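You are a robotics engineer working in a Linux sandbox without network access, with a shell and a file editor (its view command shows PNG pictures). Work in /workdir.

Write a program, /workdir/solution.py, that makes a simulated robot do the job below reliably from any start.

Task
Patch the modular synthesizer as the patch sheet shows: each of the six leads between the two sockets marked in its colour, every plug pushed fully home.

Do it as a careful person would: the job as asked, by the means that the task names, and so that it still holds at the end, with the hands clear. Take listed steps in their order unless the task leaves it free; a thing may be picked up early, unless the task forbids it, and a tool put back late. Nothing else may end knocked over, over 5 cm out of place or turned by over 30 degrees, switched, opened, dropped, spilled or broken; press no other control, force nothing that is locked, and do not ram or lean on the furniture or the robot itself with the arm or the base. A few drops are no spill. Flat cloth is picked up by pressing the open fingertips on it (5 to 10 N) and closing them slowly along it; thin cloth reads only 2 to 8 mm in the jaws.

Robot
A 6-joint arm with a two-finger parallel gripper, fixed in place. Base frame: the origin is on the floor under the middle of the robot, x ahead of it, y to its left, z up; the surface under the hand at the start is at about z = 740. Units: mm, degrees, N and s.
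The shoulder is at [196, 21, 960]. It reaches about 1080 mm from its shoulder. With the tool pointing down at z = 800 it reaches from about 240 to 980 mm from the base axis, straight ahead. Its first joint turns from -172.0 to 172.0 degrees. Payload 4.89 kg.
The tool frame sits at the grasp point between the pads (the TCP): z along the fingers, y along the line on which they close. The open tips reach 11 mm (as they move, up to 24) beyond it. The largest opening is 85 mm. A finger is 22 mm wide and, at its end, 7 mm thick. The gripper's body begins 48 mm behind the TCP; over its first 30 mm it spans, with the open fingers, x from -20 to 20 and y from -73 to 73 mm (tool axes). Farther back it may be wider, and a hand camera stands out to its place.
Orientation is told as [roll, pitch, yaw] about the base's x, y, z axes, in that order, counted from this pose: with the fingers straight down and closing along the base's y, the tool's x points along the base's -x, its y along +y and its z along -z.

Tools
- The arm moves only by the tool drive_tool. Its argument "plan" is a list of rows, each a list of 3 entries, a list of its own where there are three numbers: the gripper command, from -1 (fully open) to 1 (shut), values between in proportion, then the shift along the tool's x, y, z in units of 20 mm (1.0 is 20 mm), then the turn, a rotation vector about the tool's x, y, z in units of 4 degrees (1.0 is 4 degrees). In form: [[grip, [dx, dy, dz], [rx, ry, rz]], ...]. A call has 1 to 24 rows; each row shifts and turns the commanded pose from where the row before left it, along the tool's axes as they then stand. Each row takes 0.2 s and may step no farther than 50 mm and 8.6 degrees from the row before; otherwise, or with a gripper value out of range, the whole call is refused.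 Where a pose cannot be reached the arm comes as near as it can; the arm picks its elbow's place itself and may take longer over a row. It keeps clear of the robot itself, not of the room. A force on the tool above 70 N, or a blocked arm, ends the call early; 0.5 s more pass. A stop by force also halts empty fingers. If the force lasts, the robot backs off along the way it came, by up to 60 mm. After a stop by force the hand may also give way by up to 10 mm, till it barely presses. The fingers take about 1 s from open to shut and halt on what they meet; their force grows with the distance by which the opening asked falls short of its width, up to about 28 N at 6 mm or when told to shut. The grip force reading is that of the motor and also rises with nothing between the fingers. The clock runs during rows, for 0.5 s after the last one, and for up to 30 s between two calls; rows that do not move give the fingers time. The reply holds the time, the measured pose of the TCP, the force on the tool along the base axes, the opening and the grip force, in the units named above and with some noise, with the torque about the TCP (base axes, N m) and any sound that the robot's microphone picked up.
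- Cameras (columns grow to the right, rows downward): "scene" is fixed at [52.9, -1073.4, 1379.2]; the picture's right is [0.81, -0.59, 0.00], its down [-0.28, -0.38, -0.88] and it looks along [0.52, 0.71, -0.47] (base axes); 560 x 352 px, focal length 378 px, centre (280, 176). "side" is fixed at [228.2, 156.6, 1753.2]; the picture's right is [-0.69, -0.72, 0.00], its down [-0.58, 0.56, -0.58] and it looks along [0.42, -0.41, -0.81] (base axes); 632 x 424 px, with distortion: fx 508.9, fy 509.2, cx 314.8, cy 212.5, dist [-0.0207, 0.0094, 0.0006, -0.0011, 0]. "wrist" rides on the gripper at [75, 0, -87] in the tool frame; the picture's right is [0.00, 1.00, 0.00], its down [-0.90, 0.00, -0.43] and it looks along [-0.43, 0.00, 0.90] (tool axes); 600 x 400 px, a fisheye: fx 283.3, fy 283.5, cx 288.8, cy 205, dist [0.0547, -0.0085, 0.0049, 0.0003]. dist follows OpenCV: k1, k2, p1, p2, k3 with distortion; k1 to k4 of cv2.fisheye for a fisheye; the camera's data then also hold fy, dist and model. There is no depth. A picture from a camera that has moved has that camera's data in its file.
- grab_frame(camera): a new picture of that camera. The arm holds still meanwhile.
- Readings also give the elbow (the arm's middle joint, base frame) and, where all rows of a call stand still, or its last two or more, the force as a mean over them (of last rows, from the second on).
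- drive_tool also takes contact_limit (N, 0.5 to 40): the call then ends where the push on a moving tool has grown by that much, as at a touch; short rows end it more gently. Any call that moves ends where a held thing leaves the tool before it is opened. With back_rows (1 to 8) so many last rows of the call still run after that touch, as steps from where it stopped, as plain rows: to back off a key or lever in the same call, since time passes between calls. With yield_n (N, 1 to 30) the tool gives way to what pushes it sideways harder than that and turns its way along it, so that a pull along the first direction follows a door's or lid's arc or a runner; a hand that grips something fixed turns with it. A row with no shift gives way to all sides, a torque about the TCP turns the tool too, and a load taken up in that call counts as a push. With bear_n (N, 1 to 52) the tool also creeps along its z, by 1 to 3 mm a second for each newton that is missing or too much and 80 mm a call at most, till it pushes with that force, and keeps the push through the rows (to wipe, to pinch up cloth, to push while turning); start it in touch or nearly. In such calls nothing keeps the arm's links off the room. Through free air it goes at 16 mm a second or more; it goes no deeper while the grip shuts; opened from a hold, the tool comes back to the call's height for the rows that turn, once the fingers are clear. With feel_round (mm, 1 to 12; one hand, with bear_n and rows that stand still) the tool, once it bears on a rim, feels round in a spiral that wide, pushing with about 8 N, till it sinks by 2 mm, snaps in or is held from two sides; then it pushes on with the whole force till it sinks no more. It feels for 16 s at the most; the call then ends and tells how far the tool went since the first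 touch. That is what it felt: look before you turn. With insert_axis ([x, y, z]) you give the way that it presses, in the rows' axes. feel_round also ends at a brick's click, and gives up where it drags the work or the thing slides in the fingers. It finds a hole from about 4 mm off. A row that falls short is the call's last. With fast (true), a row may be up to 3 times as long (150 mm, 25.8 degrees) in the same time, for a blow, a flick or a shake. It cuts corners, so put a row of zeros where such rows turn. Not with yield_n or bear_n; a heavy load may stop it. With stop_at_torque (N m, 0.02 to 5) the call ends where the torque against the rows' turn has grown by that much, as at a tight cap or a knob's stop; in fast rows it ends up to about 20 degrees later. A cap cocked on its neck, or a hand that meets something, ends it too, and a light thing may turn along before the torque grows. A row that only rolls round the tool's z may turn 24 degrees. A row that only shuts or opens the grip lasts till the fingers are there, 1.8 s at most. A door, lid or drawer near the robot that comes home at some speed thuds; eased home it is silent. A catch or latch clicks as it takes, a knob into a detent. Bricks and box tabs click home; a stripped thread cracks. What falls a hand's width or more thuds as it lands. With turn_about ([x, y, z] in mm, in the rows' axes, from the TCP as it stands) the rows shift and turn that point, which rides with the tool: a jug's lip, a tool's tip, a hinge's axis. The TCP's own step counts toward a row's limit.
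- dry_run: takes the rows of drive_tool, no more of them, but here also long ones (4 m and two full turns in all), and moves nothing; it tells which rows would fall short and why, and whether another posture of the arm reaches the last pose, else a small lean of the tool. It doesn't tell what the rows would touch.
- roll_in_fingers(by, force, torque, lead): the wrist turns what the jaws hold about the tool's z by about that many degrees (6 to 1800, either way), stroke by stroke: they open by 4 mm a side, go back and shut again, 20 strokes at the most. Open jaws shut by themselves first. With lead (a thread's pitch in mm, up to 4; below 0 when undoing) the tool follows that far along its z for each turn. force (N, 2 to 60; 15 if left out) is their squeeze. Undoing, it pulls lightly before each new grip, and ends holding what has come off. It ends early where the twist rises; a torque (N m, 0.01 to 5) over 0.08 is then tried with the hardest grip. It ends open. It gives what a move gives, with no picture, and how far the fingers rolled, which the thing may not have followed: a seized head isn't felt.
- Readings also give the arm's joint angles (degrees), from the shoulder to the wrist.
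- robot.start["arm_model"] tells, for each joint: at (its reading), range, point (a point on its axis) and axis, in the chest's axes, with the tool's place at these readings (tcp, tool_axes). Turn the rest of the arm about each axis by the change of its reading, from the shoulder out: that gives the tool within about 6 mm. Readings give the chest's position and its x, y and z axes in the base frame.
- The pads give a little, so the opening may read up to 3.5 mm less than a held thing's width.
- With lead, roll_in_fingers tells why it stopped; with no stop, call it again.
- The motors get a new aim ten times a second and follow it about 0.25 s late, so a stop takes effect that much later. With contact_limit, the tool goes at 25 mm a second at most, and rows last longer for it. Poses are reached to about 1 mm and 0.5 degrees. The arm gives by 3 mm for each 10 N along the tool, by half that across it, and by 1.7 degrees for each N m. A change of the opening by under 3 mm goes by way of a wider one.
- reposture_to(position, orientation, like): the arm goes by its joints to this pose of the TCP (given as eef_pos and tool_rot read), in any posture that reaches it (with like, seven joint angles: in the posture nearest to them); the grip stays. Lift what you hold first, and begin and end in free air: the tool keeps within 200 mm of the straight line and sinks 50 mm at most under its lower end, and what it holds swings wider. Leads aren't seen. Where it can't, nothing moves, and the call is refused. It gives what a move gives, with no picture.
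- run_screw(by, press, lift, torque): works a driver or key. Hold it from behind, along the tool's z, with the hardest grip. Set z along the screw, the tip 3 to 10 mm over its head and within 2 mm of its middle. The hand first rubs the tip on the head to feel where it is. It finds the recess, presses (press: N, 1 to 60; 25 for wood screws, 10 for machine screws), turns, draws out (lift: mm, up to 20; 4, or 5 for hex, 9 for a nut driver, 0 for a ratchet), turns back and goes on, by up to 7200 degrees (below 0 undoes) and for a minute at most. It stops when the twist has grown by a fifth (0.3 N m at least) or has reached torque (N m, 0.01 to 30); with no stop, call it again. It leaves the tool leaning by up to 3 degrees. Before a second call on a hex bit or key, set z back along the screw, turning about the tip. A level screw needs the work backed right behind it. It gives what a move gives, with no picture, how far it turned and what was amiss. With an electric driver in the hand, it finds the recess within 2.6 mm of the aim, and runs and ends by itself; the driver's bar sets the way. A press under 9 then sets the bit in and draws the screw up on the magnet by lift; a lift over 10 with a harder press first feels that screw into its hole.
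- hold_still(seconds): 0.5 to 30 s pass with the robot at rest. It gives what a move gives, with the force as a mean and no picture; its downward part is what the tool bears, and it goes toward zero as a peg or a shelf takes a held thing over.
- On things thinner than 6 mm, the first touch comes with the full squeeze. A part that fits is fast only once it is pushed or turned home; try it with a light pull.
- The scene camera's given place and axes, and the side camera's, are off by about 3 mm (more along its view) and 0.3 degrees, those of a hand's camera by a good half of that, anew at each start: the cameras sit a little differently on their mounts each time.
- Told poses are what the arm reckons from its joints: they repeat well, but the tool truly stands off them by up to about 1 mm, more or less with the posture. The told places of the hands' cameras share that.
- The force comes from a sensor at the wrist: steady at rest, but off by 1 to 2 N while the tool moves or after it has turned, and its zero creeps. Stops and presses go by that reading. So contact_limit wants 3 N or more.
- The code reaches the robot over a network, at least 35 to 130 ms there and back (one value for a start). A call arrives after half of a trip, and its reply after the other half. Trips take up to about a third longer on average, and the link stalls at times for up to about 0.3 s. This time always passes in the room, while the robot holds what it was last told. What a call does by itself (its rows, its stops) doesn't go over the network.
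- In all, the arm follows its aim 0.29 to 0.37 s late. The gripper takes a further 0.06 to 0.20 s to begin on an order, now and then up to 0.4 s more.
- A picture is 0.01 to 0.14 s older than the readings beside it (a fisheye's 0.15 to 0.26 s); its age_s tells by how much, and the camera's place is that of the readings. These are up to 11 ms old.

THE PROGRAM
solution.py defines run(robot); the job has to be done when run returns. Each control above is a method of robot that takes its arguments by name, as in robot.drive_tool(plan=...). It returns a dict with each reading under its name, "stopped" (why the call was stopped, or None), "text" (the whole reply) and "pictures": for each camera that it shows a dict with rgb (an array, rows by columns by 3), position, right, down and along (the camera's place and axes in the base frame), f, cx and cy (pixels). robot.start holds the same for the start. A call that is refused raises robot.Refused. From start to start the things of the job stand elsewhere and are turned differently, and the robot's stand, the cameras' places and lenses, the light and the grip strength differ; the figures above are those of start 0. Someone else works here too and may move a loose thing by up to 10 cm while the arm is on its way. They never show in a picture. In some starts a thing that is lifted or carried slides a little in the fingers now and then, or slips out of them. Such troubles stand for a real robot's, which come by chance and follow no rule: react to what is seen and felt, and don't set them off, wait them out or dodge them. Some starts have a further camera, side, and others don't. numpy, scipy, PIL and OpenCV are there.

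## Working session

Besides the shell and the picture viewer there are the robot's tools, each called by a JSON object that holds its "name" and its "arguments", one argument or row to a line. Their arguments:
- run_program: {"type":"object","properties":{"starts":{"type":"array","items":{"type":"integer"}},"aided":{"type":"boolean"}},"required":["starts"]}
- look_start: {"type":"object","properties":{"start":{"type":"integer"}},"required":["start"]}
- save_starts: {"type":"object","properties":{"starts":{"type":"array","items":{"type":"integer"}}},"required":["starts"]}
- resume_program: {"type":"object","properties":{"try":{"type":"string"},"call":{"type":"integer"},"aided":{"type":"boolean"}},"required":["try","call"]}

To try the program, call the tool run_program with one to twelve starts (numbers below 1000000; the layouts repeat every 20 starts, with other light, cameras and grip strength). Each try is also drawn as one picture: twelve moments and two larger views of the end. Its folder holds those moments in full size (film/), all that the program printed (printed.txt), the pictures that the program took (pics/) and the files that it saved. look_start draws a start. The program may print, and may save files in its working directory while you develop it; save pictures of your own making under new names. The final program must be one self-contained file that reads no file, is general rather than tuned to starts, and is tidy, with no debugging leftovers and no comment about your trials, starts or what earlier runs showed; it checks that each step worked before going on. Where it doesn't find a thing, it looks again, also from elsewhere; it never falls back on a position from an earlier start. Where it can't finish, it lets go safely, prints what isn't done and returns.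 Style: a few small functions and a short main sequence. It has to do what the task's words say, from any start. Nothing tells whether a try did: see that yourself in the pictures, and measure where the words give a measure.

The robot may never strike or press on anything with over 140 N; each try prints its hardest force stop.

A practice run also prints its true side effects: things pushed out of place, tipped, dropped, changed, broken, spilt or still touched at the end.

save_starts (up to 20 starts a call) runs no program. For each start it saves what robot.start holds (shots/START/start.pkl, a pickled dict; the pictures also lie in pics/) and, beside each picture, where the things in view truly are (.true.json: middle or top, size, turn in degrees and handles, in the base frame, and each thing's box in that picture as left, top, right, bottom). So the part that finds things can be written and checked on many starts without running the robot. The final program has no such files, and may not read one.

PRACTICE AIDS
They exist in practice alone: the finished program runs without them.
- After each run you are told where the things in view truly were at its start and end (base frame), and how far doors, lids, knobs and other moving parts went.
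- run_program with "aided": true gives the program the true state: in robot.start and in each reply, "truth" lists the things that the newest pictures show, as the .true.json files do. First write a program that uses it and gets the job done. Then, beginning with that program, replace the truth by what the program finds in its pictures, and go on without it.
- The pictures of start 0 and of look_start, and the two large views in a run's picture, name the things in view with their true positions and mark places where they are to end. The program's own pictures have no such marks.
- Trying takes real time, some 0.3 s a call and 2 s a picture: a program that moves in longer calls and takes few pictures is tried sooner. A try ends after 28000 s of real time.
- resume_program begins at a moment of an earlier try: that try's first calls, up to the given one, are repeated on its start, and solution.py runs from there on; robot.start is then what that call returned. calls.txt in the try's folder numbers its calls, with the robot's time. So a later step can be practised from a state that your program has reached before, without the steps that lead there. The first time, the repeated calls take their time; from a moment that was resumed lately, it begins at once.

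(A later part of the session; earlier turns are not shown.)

View /workdir/tmp/m_scene0.png

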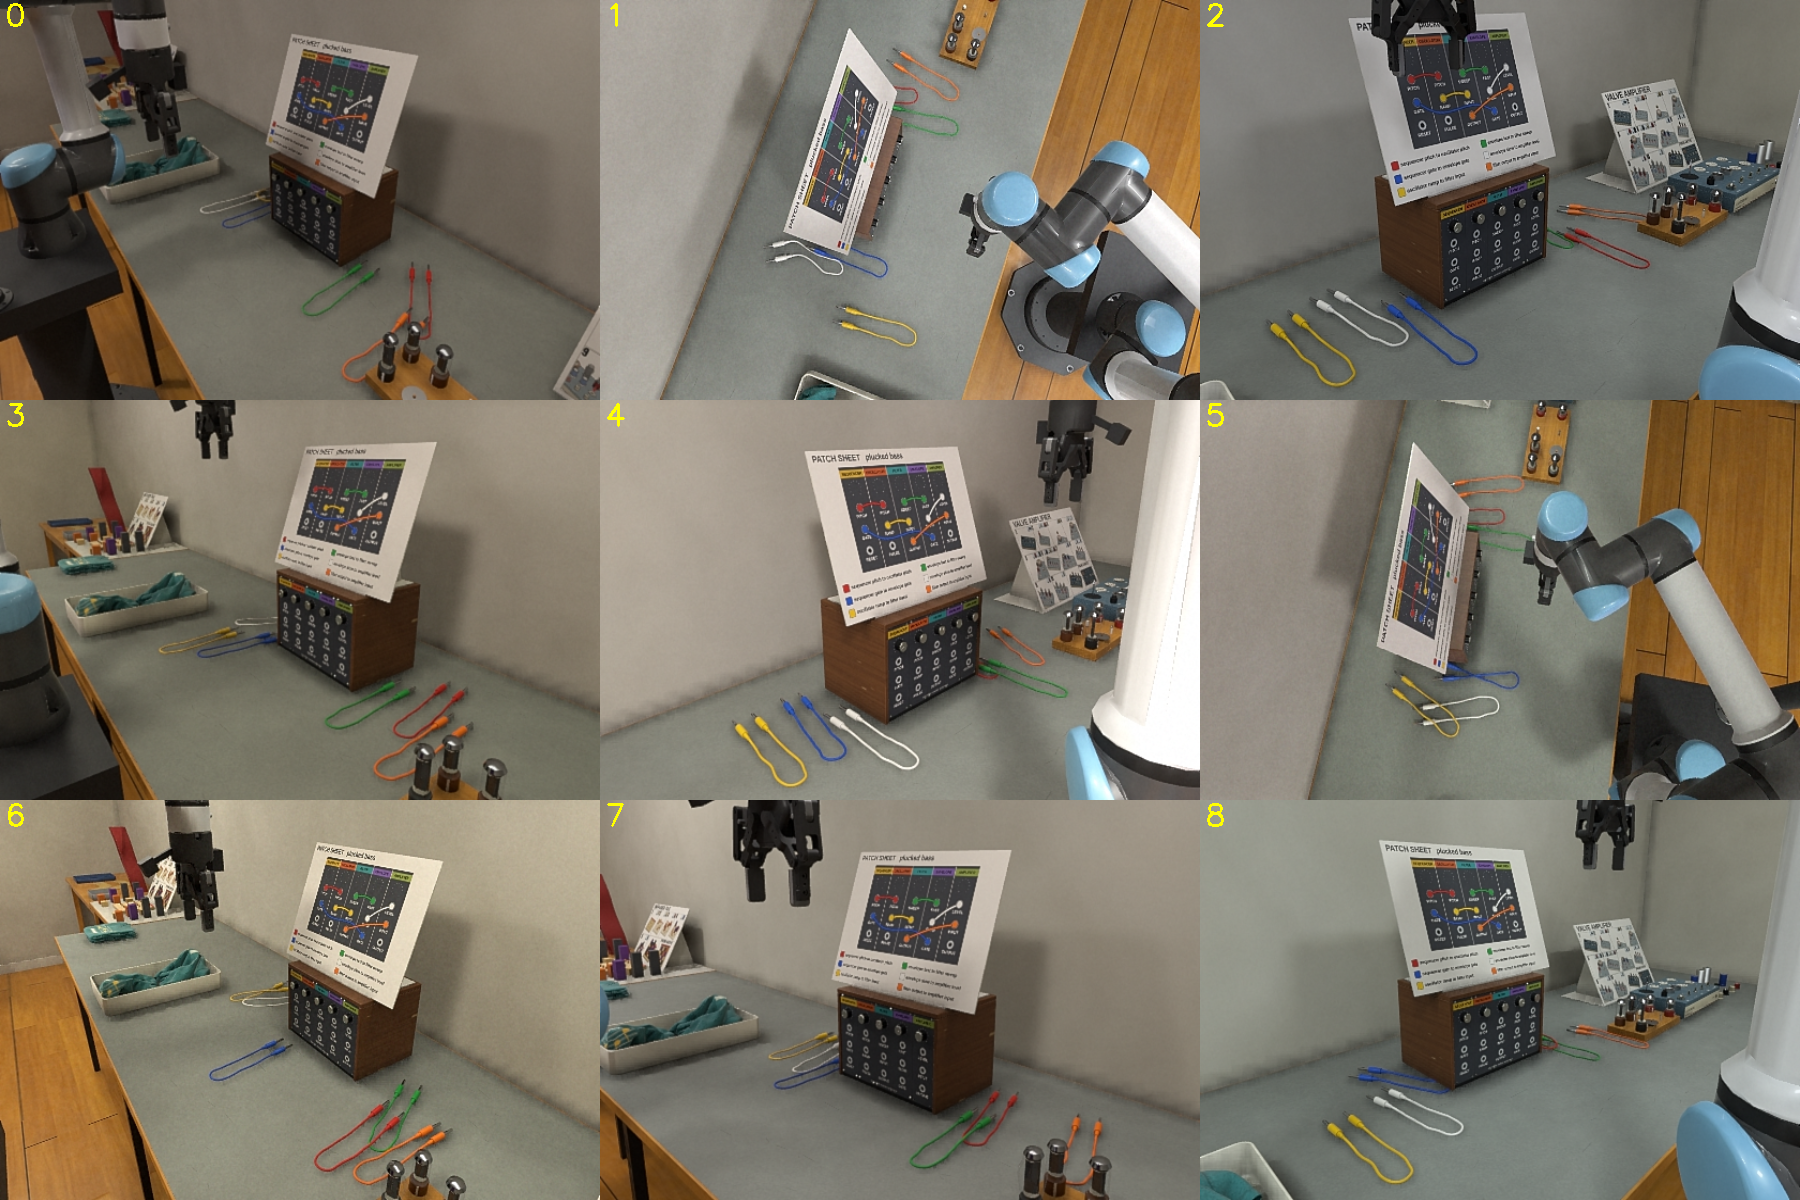

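View /workdir/tmp/m_wrist0.png

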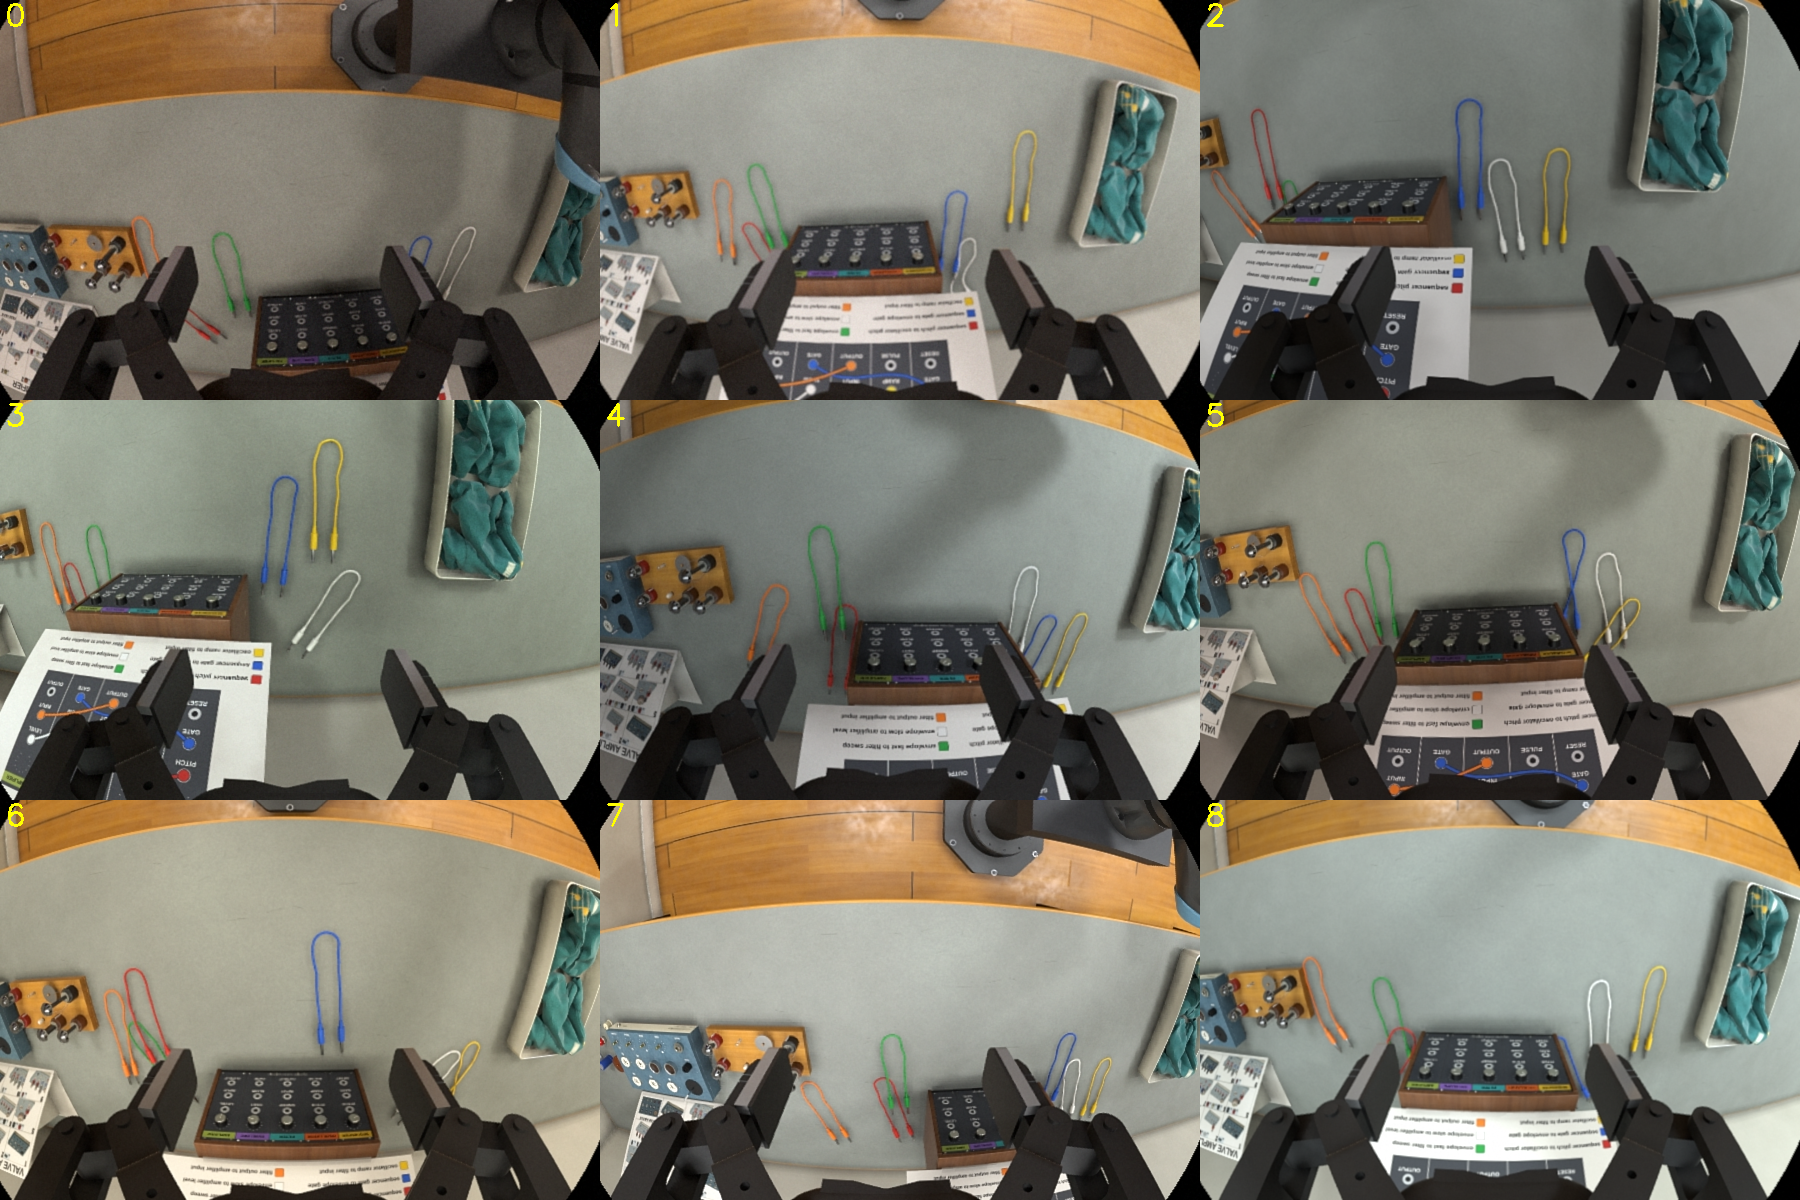

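View /workdir/tmp/m_scene1.png

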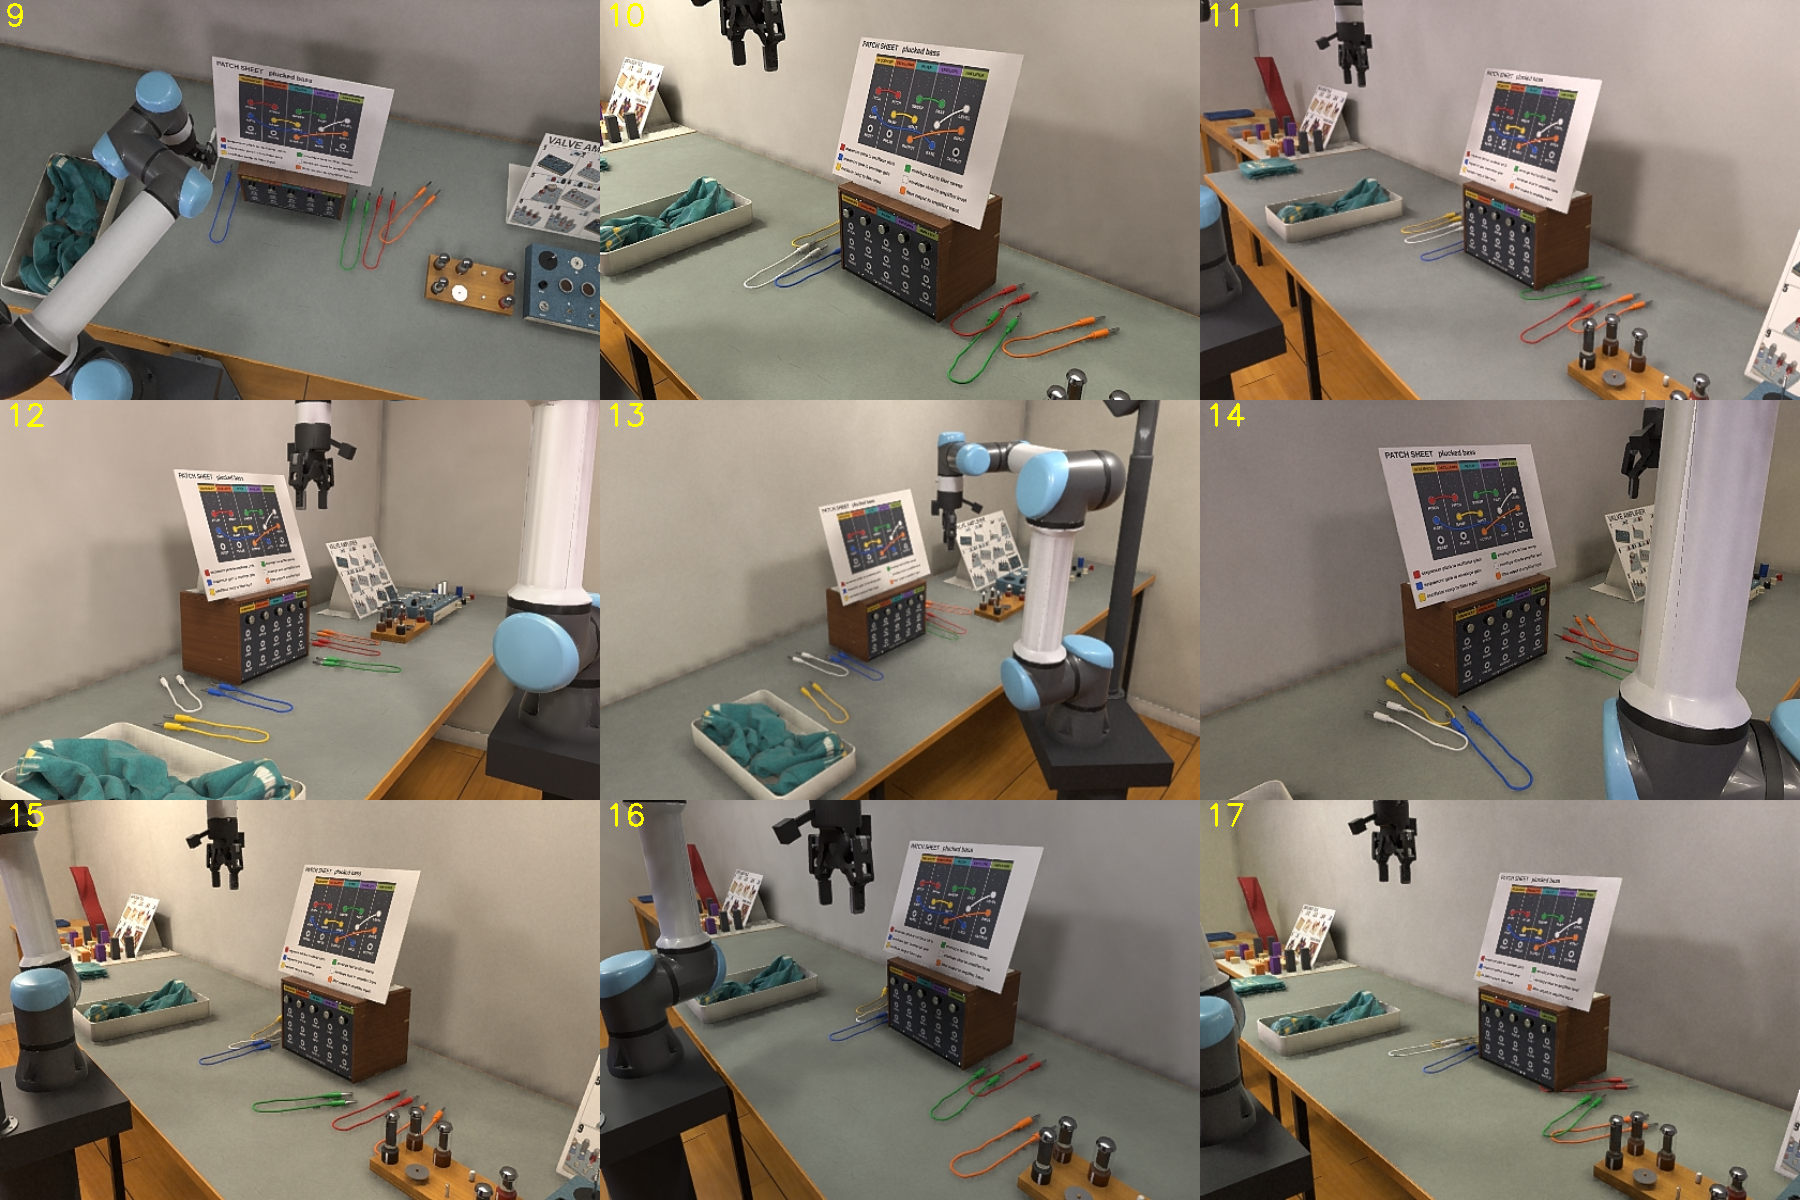

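View /workdir/tmp/m_wrist1.png

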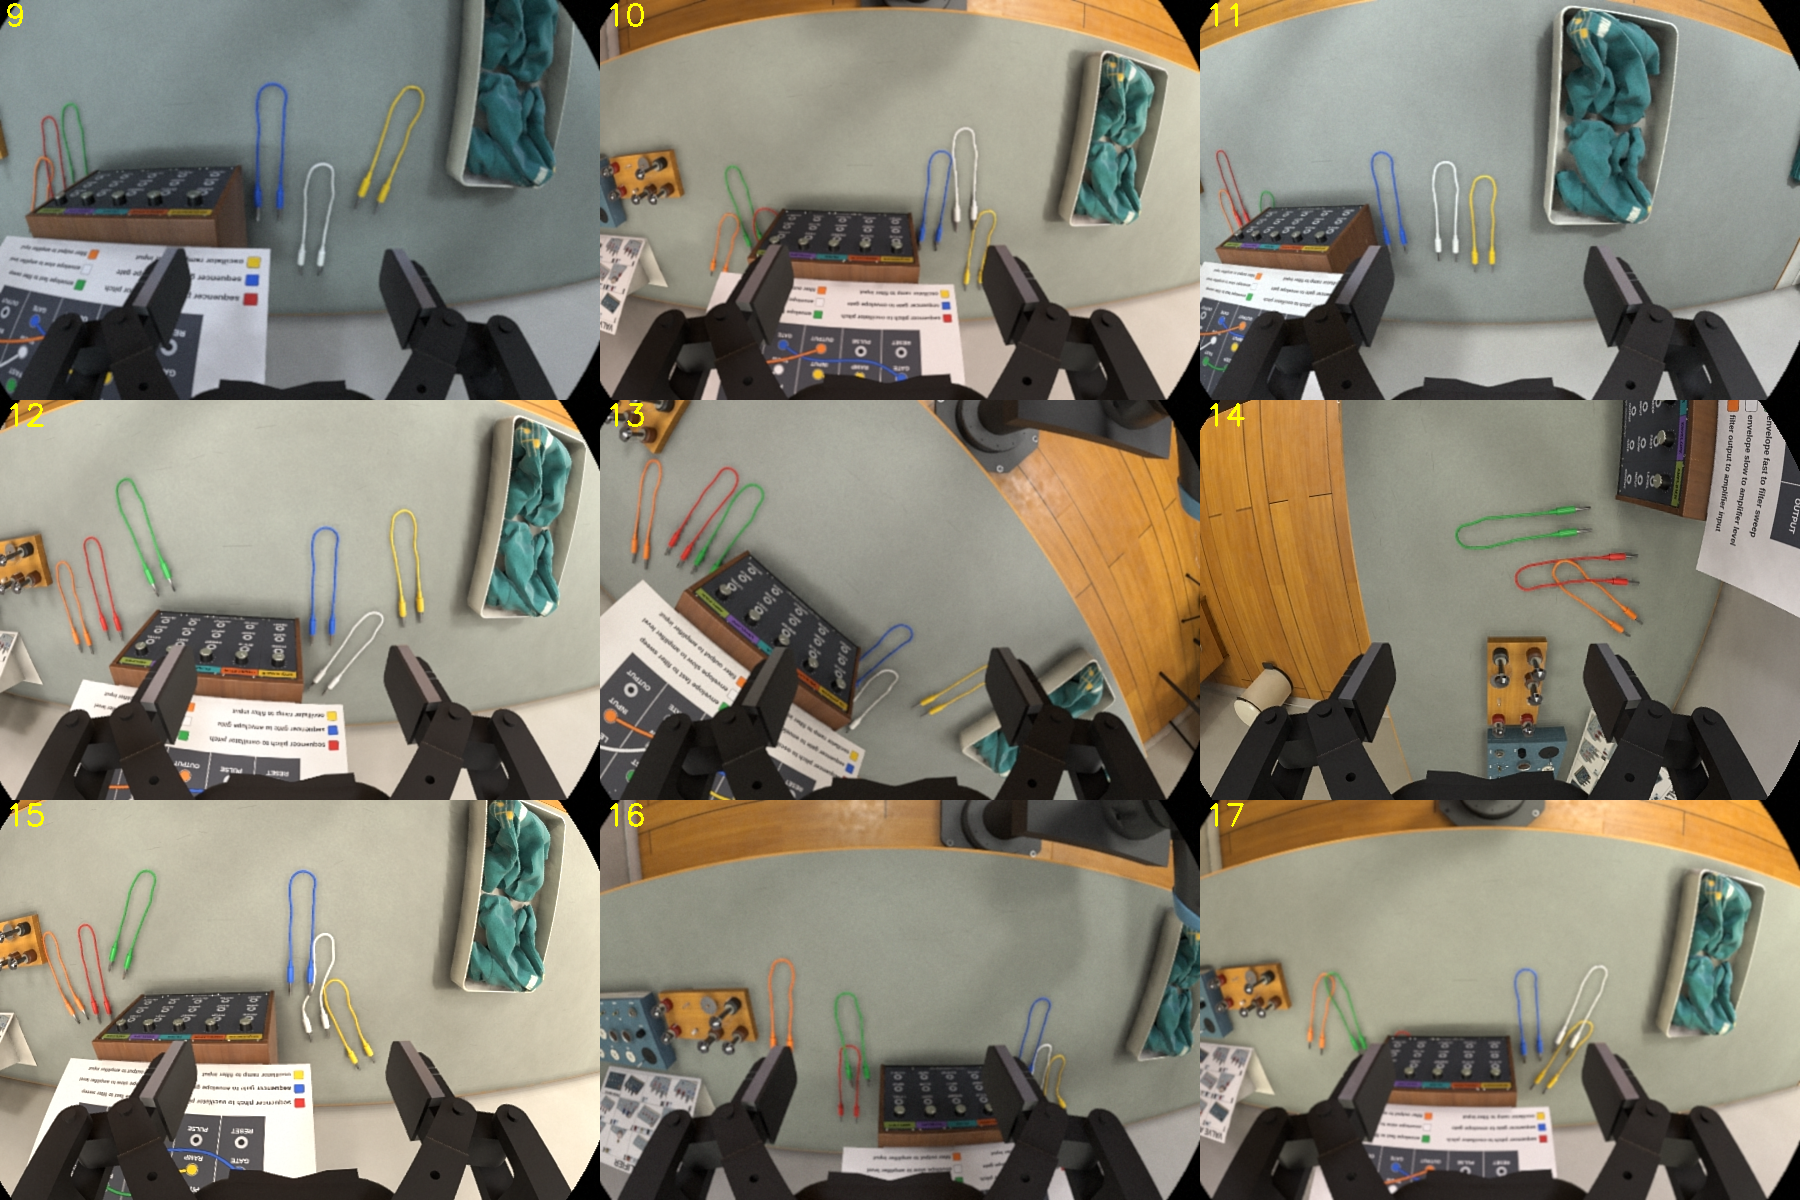

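```bash
cd /workdir; cat > dev/truths.py <<'E'
import json,glob,pickle
def things(s):
    out={}
    for f in glob.glob(f'/workdir/shots/{s}/pics/*.true.json'):
        for t in json.load(open(f))['things']:
            out[(t['name'],tuple(t.get('centre',t.get('top',[]))))]=t
    return list(out.values())
if __name__=='__main__':
  for s in range(20):
    T=things(s)
    print(s,' | '.join(f"{t['name'][:3]} {int(t['centre'][0])},{int(t['centre'][1])},{int(t['centre'][2])} y{int(t.get('yaw',0))}"+(f" t{t.get('tilt')}" if t.get('tilt')!=90 else '') for t in sorted(T,key=lambda t:t['name']) if 'plug' in t['name']), {t['name'] for t in T if 'plug' not in t['name'] and 'lead' not in t['name']} or '')
E
python3 dev/truths.py
```

```text
0 blu 690,-90,746 y-90 | blu 690,-130,746 y-90 | gre 669,-492,746 y-84 | gre 673,-532,746 y-84 | red 769,-584,746 y-51 | red 794,-615,746 y-51 | whi 666,-2,746 y-98 | whi 660,-42,746 y-98 | yel 832,22,746 y-75 | yel 843,-17,746 y-75 
1 blu 924,117,746 y-91 | gre 850,-300,746 y-82 | gre 855,-340,746 y-82 | ora 889,-460,746 y-101 | red 990,-315,746 y-71 | red 1003,-352,746 y-71 | whi 1022,175,746 y-58 | whi 1043,142,746 y-58 | yel 779,274,746 y-86 | yel 782,234,746 y-86 
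2 blu 690,160,746 y-90 | blu 690,120,746 y-90 | gre 818,-272,746 y-63 | gre 837,-308,746 y-63 | red 666,-321,746 y-90 | red 667,-361,746 y-90 | whi 795,249,746 y-80 | whi 801,210,746 y-80 | yel 778,342,746 y-86 | yel 781,302,746 y-86 
3 blu 666,162,746 y-97 | blu 661,122,746 y-97 | gre 730,-243,746 y-89 | gre 731,-283,746 y-89 | red 815,-319,746 y-82 | red 820,-358,746 y-82 | whi 831,224,746 y-121 | whi 810,190,746 y-121 | yel 591,263,746 y-91 | yel 590,223,746 y-91 
4 blu 872,36,746 y-102 | blu 863,-3,746 y-102 | gre 684,-396,747 y-88 | gre 684,-437,746 y-87 | red 848,-400,746 y-99 | red 841,-439,746 y-99 | whi 757,0,746 y-91 | whi 757,-40,746 y-91 | yel 865,146,746 y-95 | yel 862,106,746 y-95 
5 blu 693,-113,746 y104 | blu 691,-149,748 y80 t94 | gre 713,-513,746 y-90 | gre 713,-552,746 y-90 | red 809,-545,746 y-78 | red 818,-584,746 y-78 | whi 722,9,746 y-73 | whi 732,-30,746 y-72 | yel 823,-54,746 y-115 | yel 807,-91,746 y-115 
6 blu 793,94,746 y-83 | blu 798,54,746 y-83 | gre 944,-241,746 y-65 | gre 961,-278,746 y-67 | red 853,-264,746 y-80 | red 854,-310,747 y-79 t89 | whi 1033,291,746 y-118 | whi 1003,262,746 y-111 | yel 1017,412,748 y99 t93 | yel 1019,369,746 y71 
7 blu 790,10,746 y-90 | gre 777,-403,746 y-83 | gre 781,-444,747 y-84 t88 | ora 903,-570,746 y-71 | ora 916,-608,746 y-71 | red 890,-389,746 y-73 | red 902,-428,746 y-73 | whi 855,102,746 y-76 | yel 870,193,746 y-83 | yel 875,153,746 y-83 
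8 blu 957,43,746 y-59 | blu 978,8,746 y-59 | gre 837,-399,746 y-83 | gre 843,-439,746 y-83 | red 949,-468,746 y-118 | red 930,-503,746 y-118 | whi 840,71,746 y-80 | whi 846,31,746 y-80 | yel 810,179,746 y-88 | yel 811,139,746 y-88 
9 blu 698,-95,746 y-92 | blu 696,-135,746 y-92 | gre 694,-491,746 y-93 | gre 692,-531,746 y-93 | red 716,-566,746 y-96 | red 712,-607,747 y-94 t88 | whi 828,-13,746 y-94 | whi 826,-53,746 y-94 | yel 685,93,746 y-106 | yel 674,55,746 y-106 
10 blu 742,9,746 y-94 | blu 740,-31,746 y-94 | gre 760,-428,746 y-83 | gre 765,-468,746 y-83 | red 870,-403,746 y-106 | red 859,-442,746 y-106 | whi 684,89,746 y-84 | whi 688,49,746 y-84 | yel 876,138,746 y-86 | yel 879,98,746 y-86 
11 blu 809,3,746 y-88 | blu 811,-37,746 y-88 | gre 882,-411,746 y-111 | gre 865,-447,746 y-112 | red 770,-463,746 y-85 | red 773,-502,746 y-85 | whi 830,123,746 y-92 | whi 828,83,746 y-92 | yel 862,206,746 y-90 | yel 862,166,746 y-90 
12 blu 789,115,746 y-89 | blu 790,74,746 y-89 | gre 666,-212,746 y-74 | gre 677,-250,746 y-74 | red 788,-361,746 y-89 | red 789,-401,746 y-89 | whi 939,126,746 y-120 | whi 919,91,746 y-120 | yel 738,300,746 y-75 | yel 748,262,746 y-75 
13 blu 714,-499,746 y-131 | blu 689,-525,746 y-133 | gre 428,-767,746 y-135 | gre 400,-795,746 y-135 | red 386,-829,746 y-139 | red 356,-855,746 y-139 | whi 841,-500,746 y-124 | whi 815,-530,746 y-121 | yel 786,-301,746 y-144 | yel 753,-325,746 y-144 
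14 blu 51,569,747 y-8 t92 | blu 91,563,746 y-8 | gre 426,550,746 y10 | gre 466,557,746 y10 | red 507,658,746 y5 | red 558,672,747 y-3 t89 | whi -49,692,746 y21 | whi -12,707,746 y21 | yel 30,785,746 y0 | yel 70,785,746 y0 
15 blu 635,5,747 y-91 t91 | blu 634,-35,746 y-90 | gre 597,-387,746 y-119 | gre 578,-422,746 y-119 | red 709,-469,746 y-90 | red 709,-509,746 y-90 | whi 740,43,746 y-75 | whi 750,4,746 y-75 | yel 816,151,746 y-60 | yel 836,116,746 y-60 
16 blu 691,-89,746 y-91 | gre 673,-488,746 y-85 | gre 676,-528,747 y-86 t88 | ora 605,-659,746 y-99 | ora 598,-699,746 y-99 | red 805,-521,746 y-95 | red 802,-561,746 y-95 | yel 816,64,746 y-50 {'patch sheet'}
17 blu 793,109,746 y-82 | blu 799,69,746 y-82 | gre 787,-337,746 y-83 | gre 794,-362,746 y-79 | red 929,-325,746 y-127 | red 905,-357,746 y-127 | whi 779,192,747 y-108 t89 | whi 767,154,746 y-108 | yel 911,149,746 y-116 | yel 893,113,746 y-116 
18 blu 663,-513,746 y-132 | blu 636,-543,746 y-132 | gre 385,-842,746 y-118 | gre 366,-878,746 y-118 | red 267,-712,746 y-136 | red 239,-740,746 y-136 | whi 788,-480,746 y-165 | whi 749,-491,746 y-165 | yel 784,-362,746 y-162 | yel 746,-378,747 y-164 t89 
19 blu 750,-524,746 y-133 | blu 723,-554,746 y-133 | gre 428,-767,746 y-135 | gre 400,-795,746 y-135 | red 411,-856,746 y-127 | red 387,-888,746 y-127 | whi 779,-451,746 y-138 | whi 750,-478,746 y-138 | yel 845,-395,746 y-154 | yel 809,-412,746 y-154 
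```

```bash
cd /workdir; grep -h -o '{"name": "patch sheet[^}]*}' shots/*/pics/*.true.json; cat > dev/lib0.py <<'E'
import numpy as np, cv2, pickle, time
from scipy.spatial.transform import Rotation as Rot
R0 = np.diag([-1.0, 1.0, -1.0])
def rot_of(r): return Rot.from_euler('xyz', r['tool_rot'], degrees=True).as_matrix() @ R0
def aim(yaw, tilt):
    return Rot.from_euler('yz', [-tilt, yaw], degrees=True).as_matrix() @ R0
def axes(p): return np.array([p['right'], p['down'], p['along']], float)
def project(p, X):
    c = (np.asarray(X, float) - p['position']) @ axes(p).T
    if p.get('model') == 'fisheye':
        r = np.hypot(c[..., 0], c[..., 1]) + 1e-9
        t = np.arctan2(r, c[..., 2]); k = p['dist']; t2 = t*t
        s = t*(1+t2*(k[0]+t2*(k[1]+t2*(k[2]+t2*k[3]))))/r
    else:
        s = 1/c[..., 2]
    return np.stack([p['cx']+p['f']*c[..., 0]*s, p['cy']+p.get('fy', p['f'])*c[..., 1]*s], -1)
def rays(p, uv):
    uv = np.asarray(uv, float)
    x = (uv[..., 0]-p['cx'])/p['f']; y = (uv[..., 1]-p['cy'])/p.get('fy', p['f'])
    if p.get('model') == 'fisheye':
        d = np.hypot(x, y)+1e-9; t = d.copy(); k = p['dist']
        for _ in range(8):
            t2 = t*t; t = d/(1+t2*(k[0]+t2*(k[1]+t2*(k[2]+t2*k[3]))))
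        v = np.stack([x/d*np.sin(t), y/d*np.sin(t), np.cos(t)], -1)
    else:
        v = np.stack([x, y, np.ones_like(x)], -1); v /= np.linalg.norm(v, axis=-1, keepdims=True)
    return v @ axes(p)
def onz(p, uv, z):
    v = rays(p, uv); return p['position']+v*((z-p['position'][2])/v[..., 2:])
class Arm:
    def __init__(s, robot):
        s.robot = robot; s.r = robot.start; s.grip = -1.0; s.n = 0
    @property
    def pos(s): return np.array(s.r['eef_pos'], float)
    @property
    def R(s): return rot_of(s.r)
    def move(s, pos, R, step=45, turn=8, **kw):
        p0, Ra = s.pos, s.R
        rv = Rot.from_matrix(Ra.T @ R).as_rotvec(degrees=True)
        d = np.asarray(pos, float)-p0
        n = int(max(1, np.ceil(np.linalg.norm(d)/step), np.ceil(np.linalg.norm(rv)/turn)))
        rows = []
        for i in range(n):
            Ri = Ra @ Rot.from_rotvec(rv*i/n, degrees=True).as_matrix()
            rows.append([s.grip, (Ri.T @ d/n/20).tolist(), (rv/n/4).tolist()])
        for i in range(0, n, 24):
            s.r = s.robot.drive_tool(plan=rows[i:i+24], **kw)
            if s.r['stopped']: print('STOP', s.r['stopped']); break
        return s.r
    def setgrip(s, g):
        s.grip = g; s.r = s.robot.drive_tool(plan=[[g, [0,0,0], [0,0,0]]]); return s.r
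    def snap(s, name, cam='wrist'):
        r = s.robot.grab_frame(camera=cam)
        pickle.dump(r, open(f'{s.n:02d}_{name}.pkl', 'wb')); s.n += 1
        return r
E
python3 -c "
import sys; sys.path.insert(0,'dev')
from lib0 import *
d=pickle.load(open('shots/6/start.pkl','rb')); p=d['pictures']['wrist']
print(onz(p,[[217,270],[358,269]],740))
d=pickle.load(open('shots/0/start.pkl','rb')); p=d['pictures']['wrist']
print(onz(p,[[258,296],[382,290]],740))
d=pickle.load(open('shots/3/start.pkl','rb')); p=d['pictures']['wrist']
print(onz(p,[[118,174],[247,175]],740))
"
```

```text
{"name": "patch sheet", "centre": [757.0, -308.0, 1087.0], "size": [420.0, 155.0, 287.0], "yaw": -91.0, "tilt": 0, "foot_top_z": [944.0, 1231.0], "box": [264, 36, 415, 170]}
{"name": "patch sheet", "centre": [757.0, -308.0, 1087.0], "size": [420.0, 155.0, 287.0], "yaw": -91.0, "tilt": 0, "foot_top_z": [944.0, 1231.0], "box": [299, 100, 418, 217]}
{"name": "patch sheet", "centre": [757.0, -308.0, 1087.0], "size": [420.0, 155.0, 287.0], "yaw": -91.0, "tilt": 0, "foot_top_z": [944.0, 1231.0], "box": [240, 320, 526, 502]}
[[ 886.28964188 -165.56676426  740.        ]
 [ 883.49710801  144.13979987  740.        ]]
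[[ 638.72507823 -467.69168425  740.        ]
 [ 627.19188821 -180.16008805  740.        ]]
[[ 649.18728179 -221.02615389  740.        ]
 [ 658.61314118   86.1572878   740.        ]]
```

```bash
cd /workdir; cp dev/lib0.py solution.py; cat >> solution.py <<'E'
def run(robot):
    a = Arm(robot)
    t=time.time()
    for th in robot.start.get('truth', []): print(th)
    a.move([600, -10, 1050], aim(0, 20)); r=a.snap('over')
    print(r.keys()); print(r['text']); print(a.r.keys()); print(a.r['text'], a.r['pictures'].keys())
    a.move([650, -10, 1080], aim(0, 60)); r=a.snap('sheet')
    for th in r.get('truth', []): print(th)
    a.move([760, -10, 860], aim(0, 55)); r=a.snap('panel')
    for th in r.get('truth', []): print(th)
    a.snap('s','scene'); a.snap('s','side')
    a.move([810, -10, 850], aim(0, 55)); a.snap('panel')
    a.move([810, 80, 850], aim(-20, 55)); a.snap('panel')
    a.move([810, -100, 850], aim(20, 55)); a.snap('panel')
    a.move([800, -10, 900], aim(0, 35)); a.snap('panel')
    a.move([770, 70, 830], aim(7, 0)); a.snap('plug')
    a.move([800, 70, 790], aim(7, 0)); a.snap('plug')
    a.move([760, 70, 790], aim(7, 35)); a.snap('plug')
    a.snap('s','scene'); a.snap('s','side')
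    for g in (-0.5,0,0.3,0.5,0.7,1):
        a.setgrip(g); print(g,a.r['opening'],a.r['finger_force'],a.r['t']); 
        if g>=0.3: a.snap('grip')
    a.snap('s','scene')
    print(time.time()-t)
E
```

```text
(no output)
```

{"name": "run_program", "arguments": {
  "starts": [6],
  "aided": true
}}

```text
start 6: the program ran to its end; ended at 26 s after 35 calls; force stops 0; side effects: none; picture: runs/002_start6/film.png
truly, at the start (base frame, mm): red patch lead middle [730.0, -305.0, 744.0]; red plug middle [853.0, -264.0, 746.0], turned -80.0 degrees; red plug middle [854.0, -310.0, 747.0], turned -79.0 degrees; blue patch lead middle [671.0, 60.0, 743.0]; blue plug middle [793.0, 94.0, 746.0], turned -83.0 degrees; blue plug middle [798.0, 54.0, 746.0], turned -83.0 degrees; yellow patch lead middle [898.0, 406.0, 745.0]; yellow plug middle [1017.0, 412.0, 748.0], turned 99.0 degrees; yellow plug middle [1019.0, 369.0, 746.0], turned 71.0 degrees; green patch lead middle [839.0, -310.0, 743.0]; green plug middle [944.0, -241.0, 746.0], turned -65.0 degrees; green plug middle [961.0, -278.0, 746.0], turned -67.0 degrees; white patch lead middle [909.0, 334.0, 743.0]; white plug middle [1033.0, 291.0, 746.0], turned -118.0 degrees; white plug middle [1003.0, 262.0, 746.0], turned -111.0 degrees; orange patch lead middle [772.0, -376.0, 743.0]
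truly, at the end (base frame, mm): red patch lead middle [730.0, -305.0, 744.0]; red plug middle [853.0, -264.0, 746.0], turned -80.0 degrees; red plug middle [854.0, -310.0, 747.0], turned -79.0 degrees; blue patch lead middle [671.0, 60.0, 743.0]; blue plug middle [793.0, 94.0, 746.0], turned -83.0 degrees; blue plug middle [798.0, 54.0, 746.0], turned -83.0 degrees; yellow patch lead middle [898.0, 406.0, 745.0]; yellow plug middle [1017.0, 412.0, 748.0], turned 99.0 degrees; yellow plug middle [1019.0, 369.0, 746.0], turned 71.0 degrees; green patch lead middle [839.0, -310.0, 743.0]; green plug middle [944.0, -241.0, 746.0], turned -65.0 degrees; green plug middle [961.0, -278.0, 746.0], turned -67.0 degrees; white patch lead middle [909.0, 334.0, 743.0]; white plug middle [1033.0, 291.0, 746.0], turned -118.0 degrees; white plug middle [1003.0, 262.0, 746.0], turned -111.0 degrees; orange patch lead middle [772.0, -376.0, 743.0]
0, 747.0], [818.0, -270.0, 746.0]], 'top_z': 747.0}
{'name': 'red plug', 'centre': [853.0, -264.0, 746.0], 'size': [13.0, 13.0, 76.0], 'yaw': -80.0, 'tilt': 90, 'foot_top_z': [740.0, 753.0]}
{'name': 'red plug', 'centre': [854.0, -310.0, 747.0], 'size': [13.0, 13.0, 76.0], 'yaw': -79.0, 'tilt': 89, 'foot_top_z': [739.0, 755.0]}
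{'name': 'blue patch lead', 'centre': [671.0, 60.0, 743.0], 'corners': [[595.0, 69.0, 742.0], [596.0, 38.0, 742.0], [762.0, 50.0, 746.0], [757.0, 90.0, 746.0]], 'top_z': 746.0}
{'name': 'blue plug', 'centre': [793.0, 94.0, 746.0], 'size': [13.0, 13.0, 76.0], 'yaw': -83.0, 'tilt': 90, 'foot_top_z': [740.0, 753.0]}
{'name': 'blue plug', 'centre': [798.0, 54.0, 746.0], 'size': [13.0, 13.0, 76.0], 'yaw': -83.0, 'tilt': 90, 'foot_top_z': [740.0, 753.0]}
{'name': 'yellow patch lead', 'centre': [898.0, 406.0, 745.0], 'corners': [[824.0, 400.0, 742.0], [985.0, 381.0, 747.0], [981.0, 407.0, 746.0], [830.0, 431.0, 743.0]], 'top_z': 749.0}
{'name': 'yellow plug', 'centre': [1017.0, 412.0, 748.0], 'size': [13.0, 13.0, 76.0], 'yaw': 99.0, 'tilt': 93, 'foot_top_z': [739.0, 757.0]}
{'name': 'yellow plug', 'centre': [1019.0, 369.0, 746.0], 'size': [13.0, 13.0, 76.0], 'yaw': 71.0, 'tilt': 90, 'foot_top_z': [740.0, 753.0]}
{'name': 'green patch lead', 'centre': [839.0, -310.0, 743.0], 'corners': [[766.0, -326.0, 742.0], [780.0, -352.0, 742.0], [928.0, -292.0, 746.0], [911.0, -256.0, 746.0]], 'top_z': 746.0}
{'name': 'green plug', 'centre': [944.0, -241.0, 746.0], 'size': [13.0, 13.0, 76.0], 'yaw': -65.0, 'tilt': 90, 'foot_top_z': [740.0, 753.0]}
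{'name': 'green plug', 'centre': [961.0, -278.0, 746.0], 'size': [13.0, 13.0, 76.0], 'yaw': -67.0, 'tilt': 90, 'foot_top_z': [740.0, 753.0]}
{'name': 'white patch lead', 'centre': [909.0, 334.0, 743.0], 'corners': [[841.0, 359.0, 742.0], [969.0, 275.0, 746.0], [1001.0, 307.0, 746.0], [855.0, 385.0, 742.0]], 'top_z': 746.0}
{'name': 'white plug', 'centre': [1033.0, 291.0, 746.0], 'size': [13.0, 13.0, 76.0], 'yaw': -118.0, 'tilt': 90, 'foot_top_z': [740.0, 753.0]}
{'name': 'white plug', 'centre': [1003.0, 262.0, 746.0], 'size': [13.0, 13.0, 76.0], 'yaw': -111.0, 'tilt': 90, 'foot_top_z': [740.0, 753.0]}
{'name': 'orange patch lead', 'centre': [772.0, -376.0, 743.0], 'corners': [[699.0, -387.0, 742.0], [863.0, -392.0, 746.0], [858.0, -365.0, 746.0], [700.0, -356.0, 742.0]], 'top_z': 746.0}
-0.5 64.5 0.1 19.0
0 42.4 0.0 20.4
0.3 30.4 0.0 21.6
0.5 21.3 0.0 22.8
0.7 13.3 0.1 24.1
1 0.0 19.4 25.5
22.068408012390137
```

```bash
cd /workdir; ls runs/002_start6 runs/002_start6/*/; grep -v "^{'name': '[a-z]* p[la][ut][gc]" runs/002_start6/printed.txt | cut -c1-400; head -20 runs/002_start6/calls.txt | cut -c1-200
```

```text
runs/002_start6:
00_over.pkl
01_sheet.pkl
02_panel.pkl
03_s.pkl
04_s.pkl
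05_panel.pkl
06_panel.pkl
07_panel.pkl
08_panel.pkl
09_plug.pkl
10_plug.pkl
11_plug.pkl
12_s.pkl
13_s.pkl
14_grip.pkl
15_grip.pkl
16_grip.pkl
17_grip.pkl
18_s.pkl
calls.txt
film
film.png
pics
printed.txt
solution.py

runs/002_start6/film/:
00_0s.png
01_6s.png
02_6s.png
03_6s.png
04_12s.png
05_17s.png
06_17s.png
07_18s.png
08_23s.png
09_26s.png
10_26s.png
11_26s.png

runs/002_start6/pics/:
000_scene.json
000_scene.png
000_side.json
000_side.png
000_wrist.json
000_wrist.png
002_wrist.json
002_wrist.png
004_wrist.json
004_wrist.png
007_wrist.json
007_wrist.png
008_scene.json
008_scene.png
009_side.json
009_side.png
011_wrist.json
011_wrist.png
013_wrist.json
013_wrist.png
015_wrist.json
015_wrist.png
018_wrist.json
018_wrist.png
020_wrist.json
020_wrist.png
022_wrist.json
022_wrist.png
025_wrist.json
025_wrist.png
026_scene.json
026_scene.png
027_side.json
027_side.png
031_wrist.json
031_wrist.png
034_wrist.json
034_wrist.png
036_wrist.json
036_wrist.png
038_wrist.json
038_wrist.png
039_scene.json
039_scene.png
dict_keys(['stopped', 'text', 'taken', 'truth', 'pictures'])
taken
dict_keys(['stopped', 'text', 't', 'eef_pos', 'tool_rot', 'wrist_force', 'wrist_torque', 'opening', 'finger_force', 'joint angles', 'elbow', "joints allow a turn about the tool's z of", 'chest position', 'chest axes', 'truth', 'pictures'])
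t: 1.7
eef_pos: [599.7, -10.3, 1050.3]
tool_rot: [0.0, -20.0, 0.1]
wrist_force: [0.2, 0.5, 1.2]
wrist_torque: [-0.11, 0.02, -0.02]
opening: 85.3
finger_force: 0.0
joint angles: [-18.4, -3.2, 0.0, 114.0, 129.9, 83.8, -17.4]
elbow: [40.0, 14.0, 1384.0]
joints allow a turn about the tool's z of: [190.0, -150.0]
chest position: [0.1, -0.1, 960.0]
chest axes: [[1.0, 0.0, 0.0], [0.0, 1.0, 0.0], [0.0, 0.0, 1.0]] dict_keys([])
-0.5 64.5 0.1 19.0
0 42.4 0.0 20.4
0.3 30.4 0.0 21.6
0.5 21.3 0.0 22.8
0.7 13.3 0.1 24.1
1 0.0 19.4 25.5
22.068408012390137
1 1.7 s drive_tool
2 1.7 s grab_frame
3 3.7 s drive_tool
4 3.8 s grab_frame
5 5.7 s drive_tool
6 5.8 s grab_frame
7 5.9 s grab_frame
8 6.0 s grab_frame
9 7.1 s drive_tool
10 7.2 s grab_frame
11 8.7 s drive_tool
12 8.8 s grab_frame
13 10.7 s drive_tool
14 10.8 s grab_frame
15 12.4 s drive_tool
16 12.4 s grab_frame
17 14.2 s drive_tool
18 14.3 s grab_frame
19 15.4 s drive_tool
20 15.5 s grab_frame
```

View /workdir/runs/002_start6/film.png

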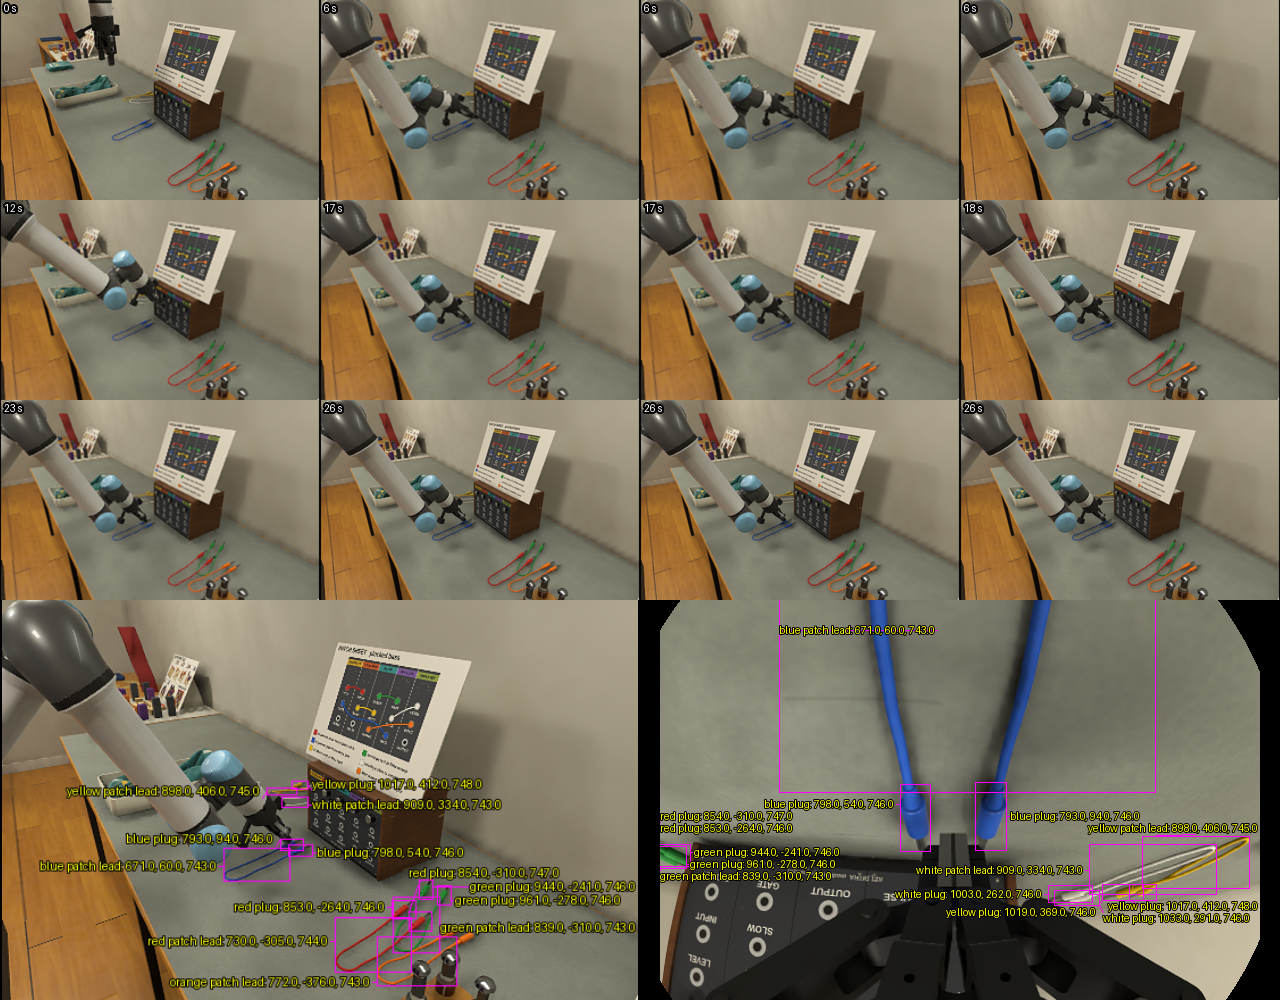

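```bash
cd /workdir; cat > dev/tile.py <<'E'
import sys,cv2,numpy as np
# usage: tile.py out cols scale files...
out,cols,sc=sys.argv[1],int(sys.argv[2]),float(sys.argv[3])
ims=[]
for f in sys.argv[4:]:
    im=cv2.imread(f)
    if 'wrist' in f: im=im[::-1,::-1]
    im=cv2.resize(im,(int(600*sc),int(400*sc)),interpolation=cv2.INTER_CUBIC if sc>=1 else cv2.INTER_AREA)
    cv2.putText(im,f.split('/')[-1][:-4],(5,18),0,0.55,(0,255,255),1)
    ims.append(im)
while len(ims)%cols: ims.append(ims[0]*0)
cv2.imwrite(out,np.vstack([np.hstack(ims[i:i+cols]) for i in range(0,len(ims),cols)]))
E
P=runs/002_start6/pics; python3 dev/tile.py tmp/a.png 3 1 $P/{002,004,007,011,013,018,020,022,036}_wrist.png
```

```text
(no output)
```

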